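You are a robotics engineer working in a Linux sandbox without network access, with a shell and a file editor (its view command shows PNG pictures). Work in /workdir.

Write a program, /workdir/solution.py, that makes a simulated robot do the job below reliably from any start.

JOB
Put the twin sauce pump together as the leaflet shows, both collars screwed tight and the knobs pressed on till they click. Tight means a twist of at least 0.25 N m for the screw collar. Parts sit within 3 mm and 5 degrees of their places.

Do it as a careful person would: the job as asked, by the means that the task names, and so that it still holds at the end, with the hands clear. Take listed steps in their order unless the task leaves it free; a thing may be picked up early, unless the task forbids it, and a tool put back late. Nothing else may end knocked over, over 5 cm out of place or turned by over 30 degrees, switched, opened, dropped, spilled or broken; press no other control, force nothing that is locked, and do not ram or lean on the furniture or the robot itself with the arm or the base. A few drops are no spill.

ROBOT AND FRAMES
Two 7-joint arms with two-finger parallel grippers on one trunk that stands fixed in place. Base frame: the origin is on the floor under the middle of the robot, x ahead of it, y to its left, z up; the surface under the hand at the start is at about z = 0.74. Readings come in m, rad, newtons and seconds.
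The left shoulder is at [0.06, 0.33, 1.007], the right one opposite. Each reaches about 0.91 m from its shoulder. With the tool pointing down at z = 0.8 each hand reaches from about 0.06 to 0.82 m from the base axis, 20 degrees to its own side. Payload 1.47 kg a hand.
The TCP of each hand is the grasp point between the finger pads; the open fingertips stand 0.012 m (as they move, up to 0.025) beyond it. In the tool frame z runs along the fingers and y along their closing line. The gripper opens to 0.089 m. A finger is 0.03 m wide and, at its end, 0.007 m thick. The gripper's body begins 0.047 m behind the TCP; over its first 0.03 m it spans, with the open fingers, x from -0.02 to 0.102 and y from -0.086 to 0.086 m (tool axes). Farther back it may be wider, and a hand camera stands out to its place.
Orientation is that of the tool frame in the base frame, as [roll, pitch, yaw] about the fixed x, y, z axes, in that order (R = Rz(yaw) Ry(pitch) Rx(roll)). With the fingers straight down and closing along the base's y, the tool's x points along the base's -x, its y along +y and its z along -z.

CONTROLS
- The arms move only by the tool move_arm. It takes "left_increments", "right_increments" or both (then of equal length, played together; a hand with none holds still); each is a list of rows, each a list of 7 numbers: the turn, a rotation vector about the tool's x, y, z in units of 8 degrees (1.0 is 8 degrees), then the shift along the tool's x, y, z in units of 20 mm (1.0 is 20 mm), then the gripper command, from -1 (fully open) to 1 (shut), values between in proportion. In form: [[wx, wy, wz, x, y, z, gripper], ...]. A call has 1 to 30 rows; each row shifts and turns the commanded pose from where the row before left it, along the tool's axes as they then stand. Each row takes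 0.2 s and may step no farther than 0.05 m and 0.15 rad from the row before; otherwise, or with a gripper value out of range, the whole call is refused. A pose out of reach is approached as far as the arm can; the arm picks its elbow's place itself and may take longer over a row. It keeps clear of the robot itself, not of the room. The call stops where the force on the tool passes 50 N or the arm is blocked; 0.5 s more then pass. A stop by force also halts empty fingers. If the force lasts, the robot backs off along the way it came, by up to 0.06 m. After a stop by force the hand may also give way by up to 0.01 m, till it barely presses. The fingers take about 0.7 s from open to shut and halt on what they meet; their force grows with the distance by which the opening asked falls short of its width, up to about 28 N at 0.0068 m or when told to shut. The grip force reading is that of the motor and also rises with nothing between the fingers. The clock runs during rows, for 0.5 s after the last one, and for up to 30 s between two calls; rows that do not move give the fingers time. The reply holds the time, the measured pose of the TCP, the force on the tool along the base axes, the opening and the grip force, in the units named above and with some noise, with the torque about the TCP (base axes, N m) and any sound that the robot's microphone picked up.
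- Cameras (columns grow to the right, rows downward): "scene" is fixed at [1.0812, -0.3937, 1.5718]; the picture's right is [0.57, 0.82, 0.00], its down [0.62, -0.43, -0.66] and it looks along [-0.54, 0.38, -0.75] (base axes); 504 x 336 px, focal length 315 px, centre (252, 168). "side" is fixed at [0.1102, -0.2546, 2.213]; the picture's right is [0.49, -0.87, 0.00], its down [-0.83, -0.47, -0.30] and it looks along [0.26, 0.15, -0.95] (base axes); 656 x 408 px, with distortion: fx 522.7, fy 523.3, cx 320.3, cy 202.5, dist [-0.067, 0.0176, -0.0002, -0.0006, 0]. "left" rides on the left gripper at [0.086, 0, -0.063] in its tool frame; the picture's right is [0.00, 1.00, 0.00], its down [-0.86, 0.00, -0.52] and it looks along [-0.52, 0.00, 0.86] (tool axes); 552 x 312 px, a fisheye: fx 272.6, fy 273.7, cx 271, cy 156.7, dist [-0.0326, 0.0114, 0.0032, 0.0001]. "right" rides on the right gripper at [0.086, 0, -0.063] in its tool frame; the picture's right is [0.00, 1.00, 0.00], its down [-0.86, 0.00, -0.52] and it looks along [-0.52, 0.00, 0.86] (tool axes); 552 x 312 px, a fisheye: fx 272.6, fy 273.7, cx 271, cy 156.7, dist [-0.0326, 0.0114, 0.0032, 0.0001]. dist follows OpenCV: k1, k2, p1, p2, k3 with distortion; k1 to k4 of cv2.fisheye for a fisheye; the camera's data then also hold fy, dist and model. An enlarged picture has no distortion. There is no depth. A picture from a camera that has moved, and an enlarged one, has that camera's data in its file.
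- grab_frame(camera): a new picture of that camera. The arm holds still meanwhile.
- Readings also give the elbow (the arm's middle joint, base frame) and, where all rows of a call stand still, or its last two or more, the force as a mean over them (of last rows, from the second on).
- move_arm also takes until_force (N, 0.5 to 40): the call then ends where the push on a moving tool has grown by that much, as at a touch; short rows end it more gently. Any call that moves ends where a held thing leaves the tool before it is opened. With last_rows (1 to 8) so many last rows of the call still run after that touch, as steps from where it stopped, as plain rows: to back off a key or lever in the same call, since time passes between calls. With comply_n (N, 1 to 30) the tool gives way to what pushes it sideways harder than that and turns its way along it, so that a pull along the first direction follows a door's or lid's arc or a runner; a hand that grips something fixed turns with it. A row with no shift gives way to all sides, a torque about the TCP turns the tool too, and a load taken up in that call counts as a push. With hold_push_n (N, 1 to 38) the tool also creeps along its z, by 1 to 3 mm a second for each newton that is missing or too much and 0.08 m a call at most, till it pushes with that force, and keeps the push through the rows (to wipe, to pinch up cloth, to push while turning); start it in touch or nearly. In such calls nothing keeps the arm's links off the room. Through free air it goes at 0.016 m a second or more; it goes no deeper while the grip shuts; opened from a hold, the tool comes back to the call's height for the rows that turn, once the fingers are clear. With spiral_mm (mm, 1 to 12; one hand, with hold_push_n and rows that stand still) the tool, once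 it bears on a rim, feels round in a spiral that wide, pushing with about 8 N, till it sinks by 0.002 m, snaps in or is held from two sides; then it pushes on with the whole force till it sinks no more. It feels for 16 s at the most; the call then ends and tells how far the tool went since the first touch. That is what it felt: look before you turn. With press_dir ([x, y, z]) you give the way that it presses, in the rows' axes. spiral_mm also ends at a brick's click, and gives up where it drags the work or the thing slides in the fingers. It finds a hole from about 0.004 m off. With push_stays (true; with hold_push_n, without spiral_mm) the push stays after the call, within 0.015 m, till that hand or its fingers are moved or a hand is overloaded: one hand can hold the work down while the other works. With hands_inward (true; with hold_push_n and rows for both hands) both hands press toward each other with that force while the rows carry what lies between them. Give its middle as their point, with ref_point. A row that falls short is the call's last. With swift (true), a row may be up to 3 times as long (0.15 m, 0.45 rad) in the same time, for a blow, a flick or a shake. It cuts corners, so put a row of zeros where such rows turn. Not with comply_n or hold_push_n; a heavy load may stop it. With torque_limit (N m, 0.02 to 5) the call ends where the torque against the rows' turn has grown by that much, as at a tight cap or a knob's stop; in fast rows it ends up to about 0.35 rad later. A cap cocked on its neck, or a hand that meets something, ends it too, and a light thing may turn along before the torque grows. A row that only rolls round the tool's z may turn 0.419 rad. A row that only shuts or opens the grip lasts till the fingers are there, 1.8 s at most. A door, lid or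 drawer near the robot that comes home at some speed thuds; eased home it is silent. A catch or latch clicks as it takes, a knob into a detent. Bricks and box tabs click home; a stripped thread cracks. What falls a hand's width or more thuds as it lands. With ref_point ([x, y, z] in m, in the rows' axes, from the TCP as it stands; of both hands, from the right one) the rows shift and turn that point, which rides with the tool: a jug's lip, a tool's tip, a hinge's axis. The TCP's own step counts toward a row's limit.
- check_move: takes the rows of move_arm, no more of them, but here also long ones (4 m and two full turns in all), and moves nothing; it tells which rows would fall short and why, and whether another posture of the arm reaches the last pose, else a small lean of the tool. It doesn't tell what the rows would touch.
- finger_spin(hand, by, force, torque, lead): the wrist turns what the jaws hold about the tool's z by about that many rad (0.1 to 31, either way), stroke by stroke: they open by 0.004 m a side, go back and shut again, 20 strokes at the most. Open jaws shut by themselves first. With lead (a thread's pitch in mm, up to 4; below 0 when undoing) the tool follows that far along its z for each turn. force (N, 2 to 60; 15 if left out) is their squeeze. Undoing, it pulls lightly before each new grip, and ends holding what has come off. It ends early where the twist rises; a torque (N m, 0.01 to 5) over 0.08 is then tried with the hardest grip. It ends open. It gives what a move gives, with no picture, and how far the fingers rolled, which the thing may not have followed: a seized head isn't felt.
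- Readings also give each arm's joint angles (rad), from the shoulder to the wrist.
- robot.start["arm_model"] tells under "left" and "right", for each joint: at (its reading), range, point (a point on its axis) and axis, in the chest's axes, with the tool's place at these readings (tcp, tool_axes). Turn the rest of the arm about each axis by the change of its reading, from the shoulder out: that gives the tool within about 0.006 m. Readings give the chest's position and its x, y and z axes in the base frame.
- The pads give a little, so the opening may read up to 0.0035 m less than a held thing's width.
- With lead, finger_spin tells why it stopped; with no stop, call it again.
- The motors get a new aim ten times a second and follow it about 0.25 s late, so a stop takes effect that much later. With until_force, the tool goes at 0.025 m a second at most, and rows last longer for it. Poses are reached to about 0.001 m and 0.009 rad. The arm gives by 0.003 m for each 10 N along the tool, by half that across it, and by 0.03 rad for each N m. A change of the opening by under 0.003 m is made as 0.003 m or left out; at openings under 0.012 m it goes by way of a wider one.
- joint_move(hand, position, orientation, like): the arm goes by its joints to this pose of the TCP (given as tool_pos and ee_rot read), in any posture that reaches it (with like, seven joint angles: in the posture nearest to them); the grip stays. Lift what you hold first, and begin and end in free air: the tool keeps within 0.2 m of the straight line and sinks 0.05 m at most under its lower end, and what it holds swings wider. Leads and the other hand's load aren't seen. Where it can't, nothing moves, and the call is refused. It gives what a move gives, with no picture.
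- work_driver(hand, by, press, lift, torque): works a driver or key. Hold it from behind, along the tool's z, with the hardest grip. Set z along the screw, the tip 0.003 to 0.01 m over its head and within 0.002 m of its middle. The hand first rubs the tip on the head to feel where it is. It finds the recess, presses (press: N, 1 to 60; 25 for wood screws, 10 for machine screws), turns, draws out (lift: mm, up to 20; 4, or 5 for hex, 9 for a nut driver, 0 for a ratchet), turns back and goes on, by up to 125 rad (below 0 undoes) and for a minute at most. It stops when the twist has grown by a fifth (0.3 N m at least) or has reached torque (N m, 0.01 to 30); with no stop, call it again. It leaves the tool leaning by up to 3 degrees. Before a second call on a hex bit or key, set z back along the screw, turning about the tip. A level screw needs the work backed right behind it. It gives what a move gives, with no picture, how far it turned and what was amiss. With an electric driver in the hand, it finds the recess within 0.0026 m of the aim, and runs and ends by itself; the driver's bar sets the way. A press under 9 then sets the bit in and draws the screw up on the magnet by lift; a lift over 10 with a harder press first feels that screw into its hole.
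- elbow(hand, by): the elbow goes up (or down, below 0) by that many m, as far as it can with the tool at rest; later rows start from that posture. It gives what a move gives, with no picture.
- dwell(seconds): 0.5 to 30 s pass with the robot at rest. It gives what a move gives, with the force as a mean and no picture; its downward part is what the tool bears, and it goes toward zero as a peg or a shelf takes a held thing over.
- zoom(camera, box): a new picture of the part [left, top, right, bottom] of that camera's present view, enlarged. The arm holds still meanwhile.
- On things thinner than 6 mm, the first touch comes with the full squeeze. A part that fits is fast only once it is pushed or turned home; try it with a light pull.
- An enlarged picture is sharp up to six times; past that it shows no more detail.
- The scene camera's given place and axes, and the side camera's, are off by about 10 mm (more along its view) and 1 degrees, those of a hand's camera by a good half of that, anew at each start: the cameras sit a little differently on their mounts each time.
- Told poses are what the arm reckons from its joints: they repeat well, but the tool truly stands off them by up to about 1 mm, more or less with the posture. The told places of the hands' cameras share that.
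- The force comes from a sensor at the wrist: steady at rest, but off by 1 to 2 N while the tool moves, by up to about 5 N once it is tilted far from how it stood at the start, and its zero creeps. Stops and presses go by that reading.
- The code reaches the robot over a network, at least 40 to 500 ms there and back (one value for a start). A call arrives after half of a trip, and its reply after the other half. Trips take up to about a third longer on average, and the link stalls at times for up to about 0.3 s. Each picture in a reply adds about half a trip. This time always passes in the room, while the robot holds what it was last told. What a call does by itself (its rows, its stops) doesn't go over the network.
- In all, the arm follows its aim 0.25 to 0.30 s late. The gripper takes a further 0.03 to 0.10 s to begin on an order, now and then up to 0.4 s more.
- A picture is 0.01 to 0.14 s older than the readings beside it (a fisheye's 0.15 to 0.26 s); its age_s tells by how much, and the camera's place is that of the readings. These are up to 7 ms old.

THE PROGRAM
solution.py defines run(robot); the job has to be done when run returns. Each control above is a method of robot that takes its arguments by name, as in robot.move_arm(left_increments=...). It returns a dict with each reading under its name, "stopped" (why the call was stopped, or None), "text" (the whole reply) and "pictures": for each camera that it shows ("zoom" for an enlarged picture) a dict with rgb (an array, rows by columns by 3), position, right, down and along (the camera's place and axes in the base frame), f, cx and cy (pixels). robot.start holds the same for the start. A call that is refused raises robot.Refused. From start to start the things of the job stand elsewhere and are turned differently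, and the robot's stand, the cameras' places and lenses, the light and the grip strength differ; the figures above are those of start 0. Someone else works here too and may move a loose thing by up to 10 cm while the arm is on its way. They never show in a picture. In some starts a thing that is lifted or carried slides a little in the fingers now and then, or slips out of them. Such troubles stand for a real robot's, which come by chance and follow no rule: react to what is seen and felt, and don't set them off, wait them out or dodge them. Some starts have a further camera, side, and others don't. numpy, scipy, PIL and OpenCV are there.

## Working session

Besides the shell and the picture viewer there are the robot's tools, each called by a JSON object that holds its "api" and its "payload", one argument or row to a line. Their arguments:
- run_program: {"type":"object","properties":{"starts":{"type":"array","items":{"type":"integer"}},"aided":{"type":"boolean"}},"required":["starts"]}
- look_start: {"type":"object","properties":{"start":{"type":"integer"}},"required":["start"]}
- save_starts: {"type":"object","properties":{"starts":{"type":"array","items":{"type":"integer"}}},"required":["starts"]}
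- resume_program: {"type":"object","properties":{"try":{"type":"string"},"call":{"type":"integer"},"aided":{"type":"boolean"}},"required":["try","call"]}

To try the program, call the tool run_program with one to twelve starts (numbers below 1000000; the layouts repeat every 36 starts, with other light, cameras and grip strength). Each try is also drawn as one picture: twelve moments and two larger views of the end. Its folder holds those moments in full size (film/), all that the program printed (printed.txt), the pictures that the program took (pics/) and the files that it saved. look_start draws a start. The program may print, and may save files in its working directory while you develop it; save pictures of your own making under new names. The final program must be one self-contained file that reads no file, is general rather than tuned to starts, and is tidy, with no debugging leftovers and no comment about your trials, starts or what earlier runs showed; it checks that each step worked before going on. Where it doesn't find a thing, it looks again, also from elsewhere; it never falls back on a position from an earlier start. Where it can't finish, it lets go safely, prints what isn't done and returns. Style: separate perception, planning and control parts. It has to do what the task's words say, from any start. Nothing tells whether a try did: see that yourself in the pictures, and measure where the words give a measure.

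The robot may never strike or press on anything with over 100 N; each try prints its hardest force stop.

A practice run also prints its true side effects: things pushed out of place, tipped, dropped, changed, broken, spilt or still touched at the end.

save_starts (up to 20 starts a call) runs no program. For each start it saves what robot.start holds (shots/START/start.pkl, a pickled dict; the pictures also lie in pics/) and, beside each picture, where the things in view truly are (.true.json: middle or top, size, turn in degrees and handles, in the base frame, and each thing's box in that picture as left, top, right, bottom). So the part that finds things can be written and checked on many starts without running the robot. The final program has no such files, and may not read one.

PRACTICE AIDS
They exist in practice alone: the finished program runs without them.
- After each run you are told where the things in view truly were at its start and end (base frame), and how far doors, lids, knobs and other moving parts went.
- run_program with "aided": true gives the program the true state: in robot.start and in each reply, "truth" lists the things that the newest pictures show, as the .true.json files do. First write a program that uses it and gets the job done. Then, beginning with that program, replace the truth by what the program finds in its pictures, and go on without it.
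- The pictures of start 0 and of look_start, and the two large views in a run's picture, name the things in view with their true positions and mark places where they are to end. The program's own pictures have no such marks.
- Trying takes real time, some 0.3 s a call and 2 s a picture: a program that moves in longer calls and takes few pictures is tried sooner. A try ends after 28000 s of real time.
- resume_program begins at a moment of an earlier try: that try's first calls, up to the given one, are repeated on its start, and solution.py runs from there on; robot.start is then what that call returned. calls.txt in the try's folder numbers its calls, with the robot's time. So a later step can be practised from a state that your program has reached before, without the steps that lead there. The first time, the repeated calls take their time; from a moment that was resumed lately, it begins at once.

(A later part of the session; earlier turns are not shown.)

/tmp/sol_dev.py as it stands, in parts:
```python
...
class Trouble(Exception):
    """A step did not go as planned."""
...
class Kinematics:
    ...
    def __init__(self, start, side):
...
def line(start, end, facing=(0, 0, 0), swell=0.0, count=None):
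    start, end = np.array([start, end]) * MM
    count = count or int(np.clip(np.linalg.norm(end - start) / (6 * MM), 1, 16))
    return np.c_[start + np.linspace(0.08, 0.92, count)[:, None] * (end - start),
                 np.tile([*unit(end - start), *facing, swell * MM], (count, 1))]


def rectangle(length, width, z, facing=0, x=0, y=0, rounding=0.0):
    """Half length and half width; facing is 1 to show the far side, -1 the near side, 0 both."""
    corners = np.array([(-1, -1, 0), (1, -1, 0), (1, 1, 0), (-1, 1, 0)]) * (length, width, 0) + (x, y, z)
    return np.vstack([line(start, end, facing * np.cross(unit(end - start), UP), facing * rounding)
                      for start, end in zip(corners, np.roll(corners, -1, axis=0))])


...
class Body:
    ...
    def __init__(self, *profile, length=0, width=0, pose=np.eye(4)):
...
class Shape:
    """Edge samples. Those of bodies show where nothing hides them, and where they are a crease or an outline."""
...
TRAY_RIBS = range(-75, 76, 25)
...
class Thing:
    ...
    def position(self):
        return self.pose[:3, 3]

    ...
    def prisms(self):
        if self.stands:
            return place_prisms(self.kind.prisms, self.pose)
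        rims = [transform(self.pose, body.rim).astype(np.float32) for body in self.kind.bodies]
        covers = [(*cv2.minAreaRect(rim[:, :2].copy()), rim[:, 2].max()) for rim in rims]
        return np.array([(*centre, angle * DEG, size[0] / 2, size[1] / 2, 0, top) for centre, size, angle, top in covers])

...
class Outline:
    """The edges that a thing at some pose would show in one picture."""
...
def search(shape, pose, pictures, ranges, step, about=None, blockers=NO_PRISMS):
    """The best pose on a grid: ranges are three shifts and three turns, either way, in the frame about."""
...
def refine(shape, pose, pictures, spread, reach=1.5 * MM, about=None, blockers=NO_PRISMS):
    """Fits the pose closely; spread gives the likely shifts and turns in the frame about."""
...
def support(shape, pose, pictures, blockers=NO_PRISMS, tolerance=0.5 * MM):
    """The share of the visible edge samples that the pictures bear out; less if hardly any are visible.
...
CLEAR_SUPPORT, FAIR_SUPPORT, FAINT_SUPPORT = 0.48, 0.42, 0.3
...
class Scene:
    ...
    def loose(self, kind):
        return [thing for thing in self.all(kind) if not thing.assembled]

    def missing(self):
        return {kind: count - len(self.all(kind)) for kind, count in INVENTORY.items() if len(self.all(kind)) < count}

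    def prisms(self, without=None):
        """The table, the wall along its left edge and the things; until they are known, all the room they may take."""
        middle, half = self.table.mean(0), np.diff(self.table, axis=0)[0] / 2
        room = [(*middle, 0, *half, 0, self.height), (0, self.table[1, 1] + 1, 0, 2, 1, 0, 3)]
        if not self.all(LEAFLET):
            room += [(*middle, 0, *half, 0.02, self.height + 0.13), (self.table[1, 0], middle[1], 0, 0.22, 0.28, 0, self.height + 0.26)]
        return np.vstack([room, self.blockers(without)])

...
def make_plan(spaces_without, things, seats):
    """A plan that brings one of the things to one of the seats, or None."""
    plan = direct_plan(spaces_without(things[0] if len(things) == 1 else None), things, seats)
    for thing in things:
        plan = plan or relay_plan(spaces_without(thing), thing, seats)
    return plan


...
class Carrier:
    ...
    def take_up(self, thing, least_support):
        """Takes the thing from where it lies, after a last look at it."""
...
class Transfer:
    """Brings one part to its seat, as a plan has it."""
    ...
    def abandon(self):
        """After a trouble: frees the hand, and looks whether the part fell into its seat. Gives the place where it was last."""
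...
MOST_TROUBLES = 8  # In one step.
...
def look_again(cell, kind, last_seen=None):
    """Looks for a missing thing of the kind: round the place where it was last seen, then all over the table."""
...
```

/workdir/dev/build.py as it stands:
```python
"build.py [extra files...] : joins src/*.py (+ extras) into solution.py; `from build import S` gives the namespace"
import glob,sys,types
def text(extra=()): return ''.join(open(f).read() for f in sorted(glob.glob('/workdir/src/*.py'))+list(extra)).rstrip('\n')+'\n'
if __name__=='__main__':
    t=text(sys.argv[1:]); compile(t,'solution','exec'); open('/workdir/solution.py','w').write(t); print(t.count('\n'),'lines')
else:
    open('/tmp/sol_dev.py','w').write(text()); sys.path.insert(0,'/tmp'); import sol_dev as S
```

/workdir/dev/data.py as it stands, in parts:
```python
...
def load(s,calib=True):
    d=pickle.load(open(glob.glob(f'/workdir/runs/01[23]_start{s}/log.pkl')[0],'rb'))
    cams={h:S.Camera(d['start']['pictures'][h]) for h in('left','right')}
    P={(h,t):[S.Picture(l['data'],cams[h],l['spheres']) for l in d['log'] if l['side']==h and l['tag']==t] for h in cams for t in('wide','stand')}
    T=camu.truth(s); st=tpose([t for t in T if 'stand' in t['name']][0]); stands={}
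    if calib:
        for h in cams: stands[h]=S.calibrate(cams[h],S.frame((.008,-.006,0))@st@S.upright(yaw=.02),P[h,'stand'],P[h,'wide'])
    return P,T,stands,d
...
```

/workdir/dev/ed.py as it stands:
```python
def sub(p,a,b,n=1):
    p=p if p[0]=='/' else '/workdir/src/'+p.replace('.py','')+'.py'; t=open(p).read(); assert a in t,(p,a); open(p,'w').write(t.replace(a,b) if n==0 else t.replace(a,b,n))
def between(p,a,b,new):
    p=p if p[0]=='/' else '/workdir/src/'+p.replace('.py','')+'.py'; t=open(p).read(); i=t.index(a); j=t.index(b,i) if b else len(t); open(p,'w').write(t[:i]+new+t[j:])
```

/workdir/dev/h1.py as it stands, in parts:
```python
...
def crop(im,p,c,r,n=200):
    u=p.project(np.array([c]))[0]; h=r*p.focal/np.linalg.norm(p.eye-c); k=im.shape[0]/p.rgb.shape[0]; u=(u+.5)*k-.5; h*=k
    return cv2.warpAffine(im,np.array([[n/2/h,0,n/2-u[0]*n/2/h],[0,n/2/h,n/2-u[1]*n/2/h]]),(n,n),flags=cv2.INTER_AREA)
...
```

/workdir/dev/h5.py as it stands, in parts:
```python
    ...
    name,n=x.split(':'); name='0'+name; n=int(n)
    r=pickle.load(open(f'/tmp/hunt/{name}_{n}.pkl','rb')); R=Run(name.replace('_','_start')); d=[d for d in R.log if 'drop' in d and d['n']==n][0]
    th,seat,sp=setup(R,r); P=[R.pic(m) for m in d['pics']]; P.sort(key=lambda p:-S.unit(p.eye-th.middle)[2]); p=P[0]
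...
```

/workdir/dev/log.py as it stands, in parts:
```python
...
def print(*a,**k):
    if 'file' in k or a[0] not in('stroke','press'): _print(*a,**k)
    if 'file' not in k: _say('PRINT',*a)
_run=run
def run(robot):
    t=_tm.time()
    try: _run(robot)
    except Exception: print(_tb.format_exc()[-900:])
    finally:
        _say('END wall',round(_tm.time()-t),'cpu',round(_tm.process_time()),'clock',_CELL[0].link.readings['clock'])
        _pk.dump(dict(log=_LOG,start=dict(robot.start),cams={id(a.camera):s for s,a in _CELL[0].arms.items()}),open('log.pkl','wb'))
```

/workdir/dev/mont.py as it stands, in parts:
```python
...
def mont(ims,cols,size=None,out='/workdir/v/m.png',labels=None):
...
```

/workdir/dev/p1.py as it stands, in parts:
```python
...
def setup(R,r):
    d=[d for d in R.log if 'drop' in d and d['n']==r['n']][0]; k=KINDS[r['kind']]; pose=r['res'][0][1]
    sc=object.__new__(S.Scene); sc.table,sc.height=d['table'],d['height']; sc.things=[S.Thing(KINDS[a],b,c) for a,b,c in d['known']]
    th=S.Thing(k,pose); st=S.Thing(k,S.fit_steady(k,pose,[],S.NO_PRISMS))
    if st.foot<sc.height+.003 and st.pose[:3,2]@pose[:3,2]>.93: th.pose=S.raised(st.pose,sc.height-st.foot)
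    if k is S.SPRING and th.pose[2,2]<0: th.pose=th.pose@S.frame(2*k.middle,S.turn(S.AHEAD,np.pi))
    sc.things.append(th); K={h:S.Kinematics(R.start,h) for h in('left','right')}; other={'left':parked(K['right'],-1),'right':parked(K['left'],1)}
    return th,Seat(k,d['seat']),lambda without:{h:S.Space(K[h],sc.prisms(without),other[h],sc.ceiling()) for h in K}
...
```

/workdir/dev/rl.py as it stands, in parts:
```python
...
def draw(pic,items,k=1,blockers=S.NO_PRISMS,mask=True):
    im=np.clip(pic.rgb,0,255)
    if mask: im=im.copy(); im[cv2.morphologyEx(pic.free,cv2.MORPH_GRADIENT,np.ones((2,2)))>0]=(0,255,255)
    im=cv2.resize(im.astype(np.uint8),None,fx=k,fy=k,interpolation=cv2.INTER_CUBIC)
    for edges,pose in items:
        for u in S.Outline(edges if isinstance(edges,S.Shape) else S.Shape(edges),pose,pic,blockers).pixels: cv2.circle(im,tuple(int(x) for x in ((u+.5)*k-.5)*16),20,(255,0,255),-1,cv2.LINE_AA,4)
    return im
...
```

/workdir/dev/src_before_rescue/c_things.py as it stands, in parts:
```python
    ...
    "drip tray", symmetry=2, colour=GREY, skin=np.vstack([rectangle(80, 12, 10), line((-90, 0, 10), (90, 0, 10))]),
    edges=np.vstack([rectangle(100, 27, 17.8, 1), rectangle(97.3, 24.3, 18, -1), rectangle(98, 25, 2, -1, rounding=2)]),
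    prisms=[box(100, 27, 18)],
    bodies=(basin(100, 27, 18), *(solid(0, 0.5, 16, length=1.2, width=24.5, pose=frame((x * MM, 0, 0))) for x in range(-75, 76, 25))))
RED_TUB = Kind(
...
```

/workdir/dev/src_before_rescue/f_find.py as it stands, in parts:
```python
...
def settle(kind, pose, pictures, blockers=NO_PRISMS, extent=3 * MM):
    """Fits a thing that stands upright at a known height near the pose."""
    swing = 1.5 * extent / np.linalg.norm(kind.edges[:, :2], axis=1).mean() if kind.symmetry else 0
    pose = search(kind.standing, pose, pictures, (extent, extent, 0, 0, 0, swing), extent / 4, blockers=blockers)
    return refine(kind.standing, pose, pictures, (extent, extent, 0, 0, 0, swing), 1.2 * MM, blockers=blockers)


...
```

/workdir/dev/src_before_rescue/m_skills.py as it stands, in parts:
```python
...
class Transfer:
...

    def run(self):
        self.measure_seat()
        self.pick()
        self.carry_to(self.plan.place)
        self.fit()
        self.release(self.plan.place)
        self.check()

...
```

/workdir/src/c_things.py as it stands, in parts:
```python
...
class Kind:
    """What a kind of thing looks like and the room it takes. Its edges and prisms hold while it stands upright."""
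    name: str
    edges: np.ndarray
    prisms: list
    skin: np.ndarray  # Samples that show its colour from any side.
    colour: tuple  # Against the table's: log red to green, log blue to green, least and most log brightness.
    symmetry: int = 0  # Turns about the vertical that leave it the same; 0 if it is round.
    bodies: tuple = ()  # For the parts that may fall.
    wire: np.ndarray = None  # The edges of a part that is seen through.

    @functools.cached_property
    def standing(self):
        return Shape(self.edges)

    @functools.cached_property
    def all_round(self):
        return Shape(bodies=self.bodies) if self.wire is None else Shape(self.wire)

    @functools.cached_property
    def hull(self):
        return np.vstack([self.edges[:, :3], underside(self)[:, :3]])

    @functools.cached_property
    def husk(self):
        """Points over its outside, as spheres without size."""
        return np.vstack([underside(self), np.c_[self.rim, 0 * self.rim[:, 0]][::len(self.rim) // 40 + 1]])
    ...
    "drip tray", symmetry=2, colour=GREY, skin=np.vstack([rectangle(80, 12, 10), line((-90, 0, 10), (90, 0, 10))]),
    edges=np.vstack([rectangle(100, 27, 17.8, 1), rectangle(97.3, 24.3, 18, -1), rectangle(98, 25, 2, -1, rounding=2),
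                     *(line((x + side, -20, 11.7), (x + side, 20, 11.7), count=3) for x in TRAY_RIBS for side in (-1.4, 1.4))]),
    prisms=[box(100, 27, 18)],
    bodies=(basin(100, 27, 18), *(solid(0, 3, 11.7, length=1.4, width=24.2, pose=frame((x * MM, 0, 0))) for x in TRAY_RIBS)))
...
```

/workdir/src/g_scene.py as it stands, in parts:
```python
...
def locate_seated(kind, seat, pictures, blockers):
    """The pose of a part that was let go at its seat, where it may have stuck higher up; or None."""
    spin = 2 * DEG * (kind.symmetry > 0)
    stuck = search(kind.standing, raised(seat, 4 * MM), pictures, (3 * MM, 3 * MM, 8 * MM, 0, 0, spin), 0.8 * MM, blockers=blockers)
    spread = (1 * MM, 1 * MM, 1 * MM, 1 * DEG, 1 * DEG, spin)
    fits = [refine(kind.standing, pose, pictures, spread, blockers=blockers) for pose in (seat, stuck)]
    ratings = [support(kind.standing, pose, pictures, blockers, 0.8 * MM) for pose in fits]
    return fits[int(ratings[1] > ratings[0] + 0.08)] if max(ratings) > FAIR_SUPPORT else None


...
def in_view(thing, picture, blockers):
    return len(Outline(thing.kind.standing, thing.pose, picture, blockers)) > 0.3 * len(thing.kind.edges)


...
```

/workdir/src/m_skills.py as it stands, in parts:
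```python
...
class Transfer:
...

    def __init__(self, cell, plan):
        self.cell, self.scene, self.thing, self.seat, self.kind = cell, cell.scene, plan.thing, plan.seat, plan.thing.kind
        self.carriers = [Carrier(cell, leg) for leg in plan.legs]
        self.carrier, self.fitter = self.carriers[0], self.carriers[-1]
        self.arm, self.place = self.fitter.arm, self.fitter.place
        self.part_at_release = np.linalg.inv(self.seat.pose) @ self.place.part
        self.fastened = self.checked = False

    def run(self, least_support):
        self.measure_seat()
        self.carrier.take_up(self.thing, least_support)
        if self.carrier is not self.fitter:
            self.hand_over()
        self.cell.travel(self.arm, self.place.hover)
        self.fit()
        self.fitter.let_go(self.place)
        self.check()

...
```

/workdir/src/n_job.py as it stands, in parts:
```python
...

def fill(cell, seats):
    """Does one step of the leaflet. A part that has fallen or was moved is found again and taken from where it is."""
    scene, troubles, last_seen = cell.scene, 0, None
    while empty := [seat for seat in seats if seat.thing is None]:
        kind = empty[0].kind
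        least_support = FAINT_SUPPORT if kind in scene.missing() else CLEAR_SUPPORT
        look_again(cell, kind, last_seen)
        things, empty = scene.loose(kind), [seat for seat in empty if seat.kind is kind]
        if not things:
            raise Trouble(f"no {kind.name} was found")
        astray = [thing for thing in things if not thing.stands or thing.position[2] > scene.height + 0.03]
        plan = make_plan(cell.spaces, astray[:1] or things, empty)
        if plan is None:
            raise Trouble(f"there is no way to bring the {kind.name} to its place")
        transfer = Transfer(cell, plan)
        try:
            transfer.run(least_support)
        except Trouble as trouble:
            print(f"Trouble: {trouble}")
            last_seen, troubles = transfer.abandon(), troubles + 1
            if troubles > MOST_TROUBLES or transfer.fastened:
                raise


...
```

View /workdir/v/m.png

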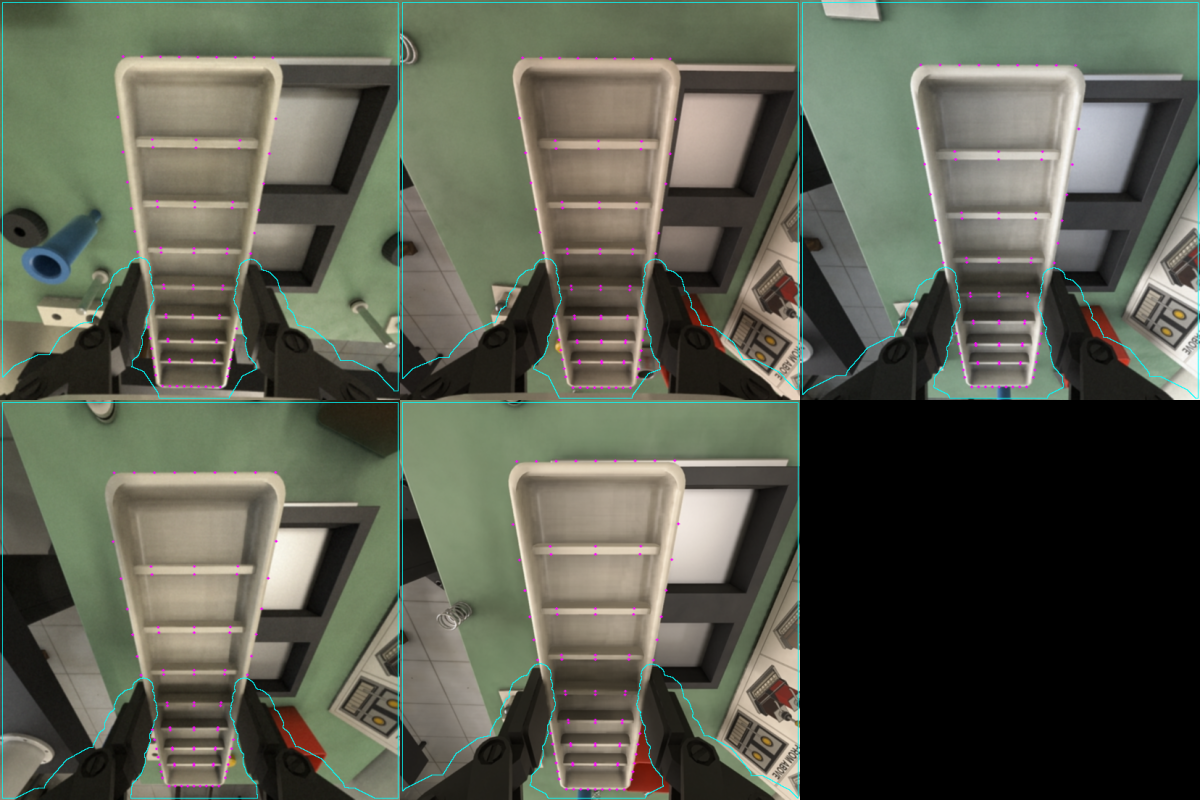

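```bash
cd /workdir/dev; export OMP_NUM_THREADS=1 OPENBLAS_NUM_THREADS=1; head -20 h1.py; time python3 p1.py .
```

```text
"hunt on the drop data: h1.py REGEX runs... ; results cached in /tmp/hunt"
from rl import *
import sys,re,time,os
from multiprocessing import Pool
NAMES={'lid':'spout lid','barrel':'pump barrel','ball':'valve ball','collar':'screw collar','knob':'push knob'}
ALL='021_1 021_11 022_2 022_4 022_5 022_7 022_8 022_14 022_13 022_16 022_17 022_19'.split()
def crop(im,p,c,r,n=200):
    u=p.project(np.array([c]))[0]; h=r*p.focal/np.linalg.norm(p.eye-c); k=im.shape[0]/p.rgb.shape[0]; u=(u+.5)*k-.5; h*=k
    return cv2.warpAffine(im,np.array([[n/2/h,0,n/2-u[0]*n/2/h],[0,n/2/h,n/2-u[1]*n/2/h]]),(n,n),flags=cv2.INTER_AREA)
def one(a):
    name,pat=a; cv2.setNumThreads(1); R=Run(name.replace('_','_start')); out=[]; extra=[]
    for d in R.log:
        if 'drop' not in d or not d['pics']: continue
        f=f'/tmp/hunt/{name}_{d["n"]}.pkl'
        if re.search(pat,d['drop']):
            k=KINDS[d['drop']]; P=[R.pic(n) for n in d['pics']]; known=[S.Thing(KINDS[a],b,c) for a,b,c in d['known']]+extra
            t=time.time(); H=S.Hunt(P,d['table'],d['height'],known); res=H.find(k); t=time.time()-t
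            T=[x['centre'] for n in d['pics'] for x in R.calls[n]['reply']['truth'] if x['name']==NAMES.get(k.name,k.name)]
            r=dict(name=name,n=d['n'],kind=k.name,res=res,T=T,t=t,known=[(x.kind.name,x.pose,x.assembled) for x in known])
            pickle.dump(r,open(f,'wb')); out.append(r)
drip tray 1/4s 22_2:100 t8 D0.8 | 22_4:99 t163 R3.1 | 22_5:99 t19 D1.4
red tub 1/1s 22_2:123 t90 D1.9 | 22_4:121 t90 D1.7 | 22_7:120 t115z15 R2.7 | 22_8:121 t0z43 D0.0
brown tub 1/1s 22_2:147 t115z30 R1.1 | 22_7:144 t90 R0.4 | 22_8:145 t43z19 D1.9
lid 2/3s 21_1:126 t151 NONE[0,0][83,64] | 21_1:152 t180 R1.0 | 22_5:195 t0z39 D0.0 | 22_7:168 t155 R1.3 | 22_7:192 t24 D0.3 | 22_14:187 t180 R1.9
barrel 2/5s 21_1:176 t28z23 D0.8 | 21_11:249 t87 R0.8 | 22_2:218 t87 R0.6 | 22_2:242 t87 R0.6 | 22_5:221 t87 R0.6 | 22_7:216 t87 R0.3 | 22_7:239 t86 R0.4 | 22_8:216 t87 R0.7 | 22_8:242 t87 R0.4 | 22_14:211 t91z20 NONE[0,0][4,4] | 22_13:215 t91z16 R0.4
ball 1/2s 21_1:224 t0z32 D0.3 | 21_1:249 t0z34 D0.1 | 21_11:271 t0z34 D0.1 | 22_4:269 t0z20 D0.1 | 22_5:270 t0z32 D0.3 | 22_7:286 t0z16 D0.1 | 22_8:290 t0z29 D0.1 | 22_14:258 t0z33 D0.1 | 22_16:248 t0z19 NONE[0,0][7,7] | 22_17:248 t0z17 D0.1 | 22_17:271 t0z17 NONE[0,0][4,7] | 22_19:245 t0z137 D0.3 | 22_19:268 t0z20 D0.1
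spring 3/7s 21_1:300 t90 R0.8 | 21_11:337 t1z110 D0.0 | 22_2:340 t1z96 D0.1 | 22_7:310 t71z22 R0.8 | 22_7:333 t58z43 D0.4 | 22_14:307 t90 R1.5 | 22_13:312 t0z135 D0.1 | 22_19:315 t90 R1.5
plunger 2/4s 21_11:362 t94 R0.9 | 21_11:386 t94z109 R1.2 | 22_2:364 t90z5 R2.1 | 22_5:356 t0z43 D0.1 | 22_7:357 t94 R0.9 | 22_14:353 t48 R1.3 | 22_14:377 t94 R0.9 | 22_13:384 t94 R1.2 | 22_16:358 t94 R0.6 | 22_17:363 t94 NONE[0,0][4,7] | 22_19:338 t0z109 D0.3 | 22_19:363 t94 NONE[0,0][2,6]
collar 2/4s 21_1:360 t180 R0.5 | 22_4:396 t180 R0.9 | 22_7:425 t144 R0.3 | 22_13:433 t28 D1.6 | 22_16:406 t112z46 NONE[0,0][7,7] | 22_19:410 t20 D1.4
knob 2/4s 21_1:405 t23 D0.3 | 22_4:441 t60 NONE[0,0][7,6] | 22_5:453 t90 R2.1 | 22_7:449 t180 R1.3 | 22_7:473 t180 R1.3 | 22_8:451 t180 R1.3 | 22_8:475 t180 R1.3 | 22_14:430 t180 NONE[0,0][6,6] | 22_13:462 t139 NONE[0,0][4,7] | 22_16:430 t180 R1.3 | 22_16:453 t0z138 D0.0 | 22_17:435 t180 R1.3 | 22_19:434 t90 R1.4
real	1m24.884s
user	2m35.483s
sys	0m1.188s
```

```bash
cd /workdir/dev; export OMP_NUM_THREADS=1 OPENBLAS_NUM_THREADS=1; cat > p2.py <<'E'
"show cached drop cases"
import sys; cases=sys.argv[1:]; sys.argv=['','.']
from p1 import *
ims=[];lab=[]
for x in cases:
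    name,n=x.split(':'); name='0'+name; r=pickle.load(open(f'/tmp/hunt/{name}_{n}.pkl','rb')); R=Run(name.replace('_','_start')); th,seat,sp=setup(R,r)
    d=[d for d in R.log if 'drop' in d and d['n']==r['n']][0]; P=[R.pic(m) for m in d['pics']]
    P.sort(key=lambda p:-len(S.Outline(th.kind.all_round,th.pose,p,sp(th)['left'].prisms[2:])))
    ims+=[crop(draw(p,[],1,mask=False),p,th.middle,th.kind.radius+.06,240) for p in P[:2]]; lab+=[x+' '+th.kind.name,str(np.round(th.middle*1000).astype(int))]
mont(ims,6,(240,240),labels=lab)
E
python3 p2.py 21_1:126 22_14:211 22_16:248 22_17:271 22_17:363 22_19:363 22_16:406 22_4:441 22_14:430 22_13:462
```

```text
(no output)
```

View /workdir/v/m.png

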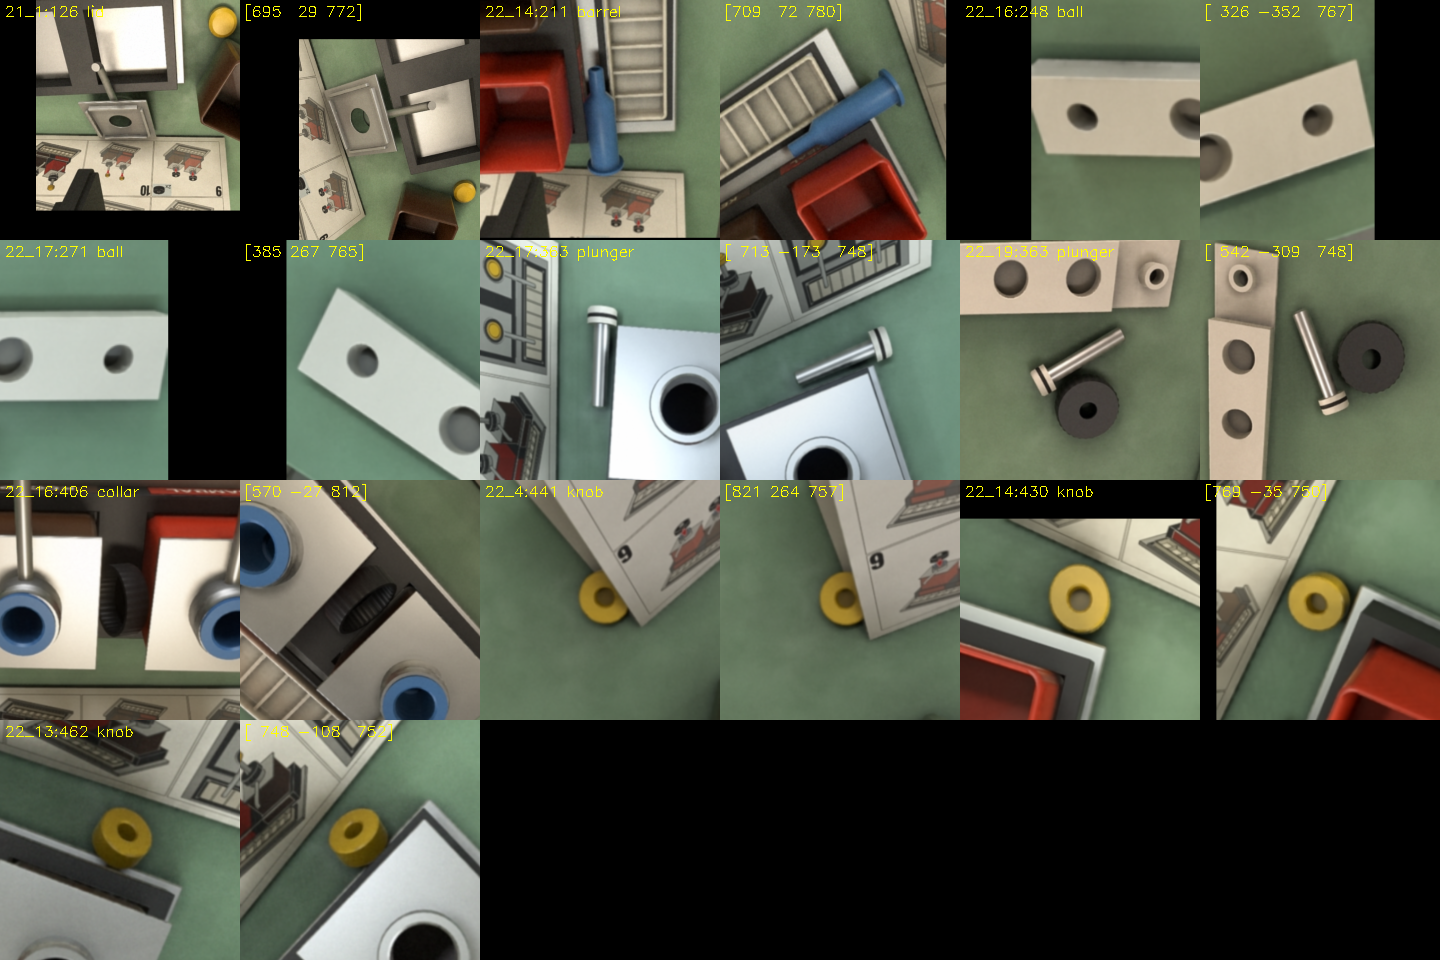

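```bash
cd /workdir/dev; export OMP_NUM_THREADS=1 OPENBLAS_NUM_THREADS=1; python3 - <<'E'
from ed import *
between('n_job','def fill(cell, seats):','def run(robot):','''def next_transfer(cell, seats, last_seen):
    """Plans how to fill one of the seats. A part that has fallen or was moved is found again and taken from where it is."""
    scene, kind = cell.scene, seats[0].kind
    least_support = FAINT_SUPPORT if kind in scene.missing() else CLEAR_SUPPORT
    look_again(cell, kind, last_seen)
    things = scene.loose(kind)
    if not things:
        raise Trouble(f"no {kind.name} was found")
    astray = [thing for thing in things if not thing.stands or thing.position[2] > scene.height + 0.03]
    plan = make_plan(cell.spaces, astray[:1] or things, [seat for seat in seats if seat.kind is kind])
    if plan is None:
        scene.things.remove((astray or things)[0])
        raise Trouble(f"there is no way to bring the {kind.name} to its place")
    return Transfer(cell, plan, least_support)


def fill(cell, seats):
    """Does one step of the leaflet, with new tries after troubles."""
    patience, last_seen = MOST_TROUBLES, None
    while empty := [seat for seat in seats if seat.thing is None]:
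        transfer = None
        try:
            transfer = next_transfer(cell, empty, last_seen)
            transfer.run()
        except Trouble as trouble:
            print(f"Trouble: {trouble}")
            patience -= 1 if transfer else 3
            last_seen = transfer.abandon() if transfer else last_seen
            if patience < 0 or (transfer and transfer.fastened):
                raise


''')
sub('m_skills','def __init__(self, cell, plan):\n','def __init__(self, cell, plan, least_support):\n')
sub('m_skills','        self.fastened = self.checked = False\n','        self.least_support, self.fastened, self.checked = least_support, False, False\n')
sub('m_skills','    def run(self, least_support):','    def run(self):')
sub('m_skills','self.carrier.take_up(self.thing, least_support)','self.carrier.take_up(self.thing, self.least_support)')
E
python3 -c "import data; print(data.STARTS)"; (python3 t8.py "STARTS[:7]" & python3 t8.py "STARTS[7:]"; wait) 2>&1 | sed 's/|leaf.*|drip/ ... drip/; s/|lid.*//' ; python3 build.py log.py
```

```text
[0, 28, 4, 9, 14, 15, 19, 22, 25, 27, 31, 12, 6, 21]
0 37 stan 74/67 ... drip 81/63
22 38 stan 71/64 ... drip 72/65 !!3
25 37 stan 75/62 ... drip 74/65
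28 41 stan 78/66 ... drip 82/71
27 41 stan 90/81 ... drip 92/72
4 40 stan 85/73 ... drip 81/70
31 37 stan 91/79 ... drip 80/65
9 37 stan 93/82 ... drip 90/75
12 31 stan 76/65 ... drip 81/63
14 35 stan 84/72 ... drip 87/75
6 33 stan 79/68 ... drip 66/60
15 34 stan 89/78 ... drip 84/66
21 34 stan 85/73 ... drip 78/68
19 36 stan 86/76 ... drip 72/66
2459 lines
```

```bash
cd /workdir/dev; export OMP_NUM_THREADS=1 OPENBLAS_NUM_THREADS=1; python3 - <<'E'
from ed import *
sub('c_things''','''rectangle(98, 25, 2, -1, rounding=2),
                     *(line((x + side, -20, 11.7), (x + side, 20, 11.7), count=3) for x in TRAY_RIBS for side in (-1.4, 1.4))]),
''','''rectangle(98, 25, 2, -1, rounding=2)]),
    details=tuple(line((x + side, -20, 11.7), (x + side, 20, 11.7), count=3) for x in TRAY_RIBS for side in (-1.4, 1.4)),
''')
sub('c_things','''    bodies: tuple = ()  # For''','''    details: tuple = ()  # Edges that are clear only from near by.
    bodies: tuple = ()  # For''')
sub('c_things','''    @functools.cached_property
    def standing(self):
        return Shape(self.edges)
''','''    @functools.cached_property
    def from_afar(self):
        return Shape(self.edges)

    @functools.cached_property
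    def standing(self):
        return Shape(np.vstack([self.edges, *self.details]))
''')
sub('f_find','support(kind.standing, pose','support(kind.from_afar, pose')
sub('f_find','search(kind.standing, pose','search(kind.from_afar, pose')
sub('f_find','refine(kind.standing, pose','refine(kind.from_afar, pose')
sub('g_scene','Outline(thing.kind.standing,','Outline(thing.kind.from_afar,')
E
(python3 t8.py "[0,6]" & python3 t8.py "[22,19]"; wait) 2>&1 | sed 's/|leaf.*|drip/ ... drip/; s/|lid.*//' ; python3 build.py log.py
```

```text
0 40 stan 74/67 ... drip 78/48
22 42 stan 71/64 ... drip 72/54 !!3
6 39 stan 79/68 ... drip 77/46
19 38 stan 86/76 ... drip 77/58
2464 lines
```

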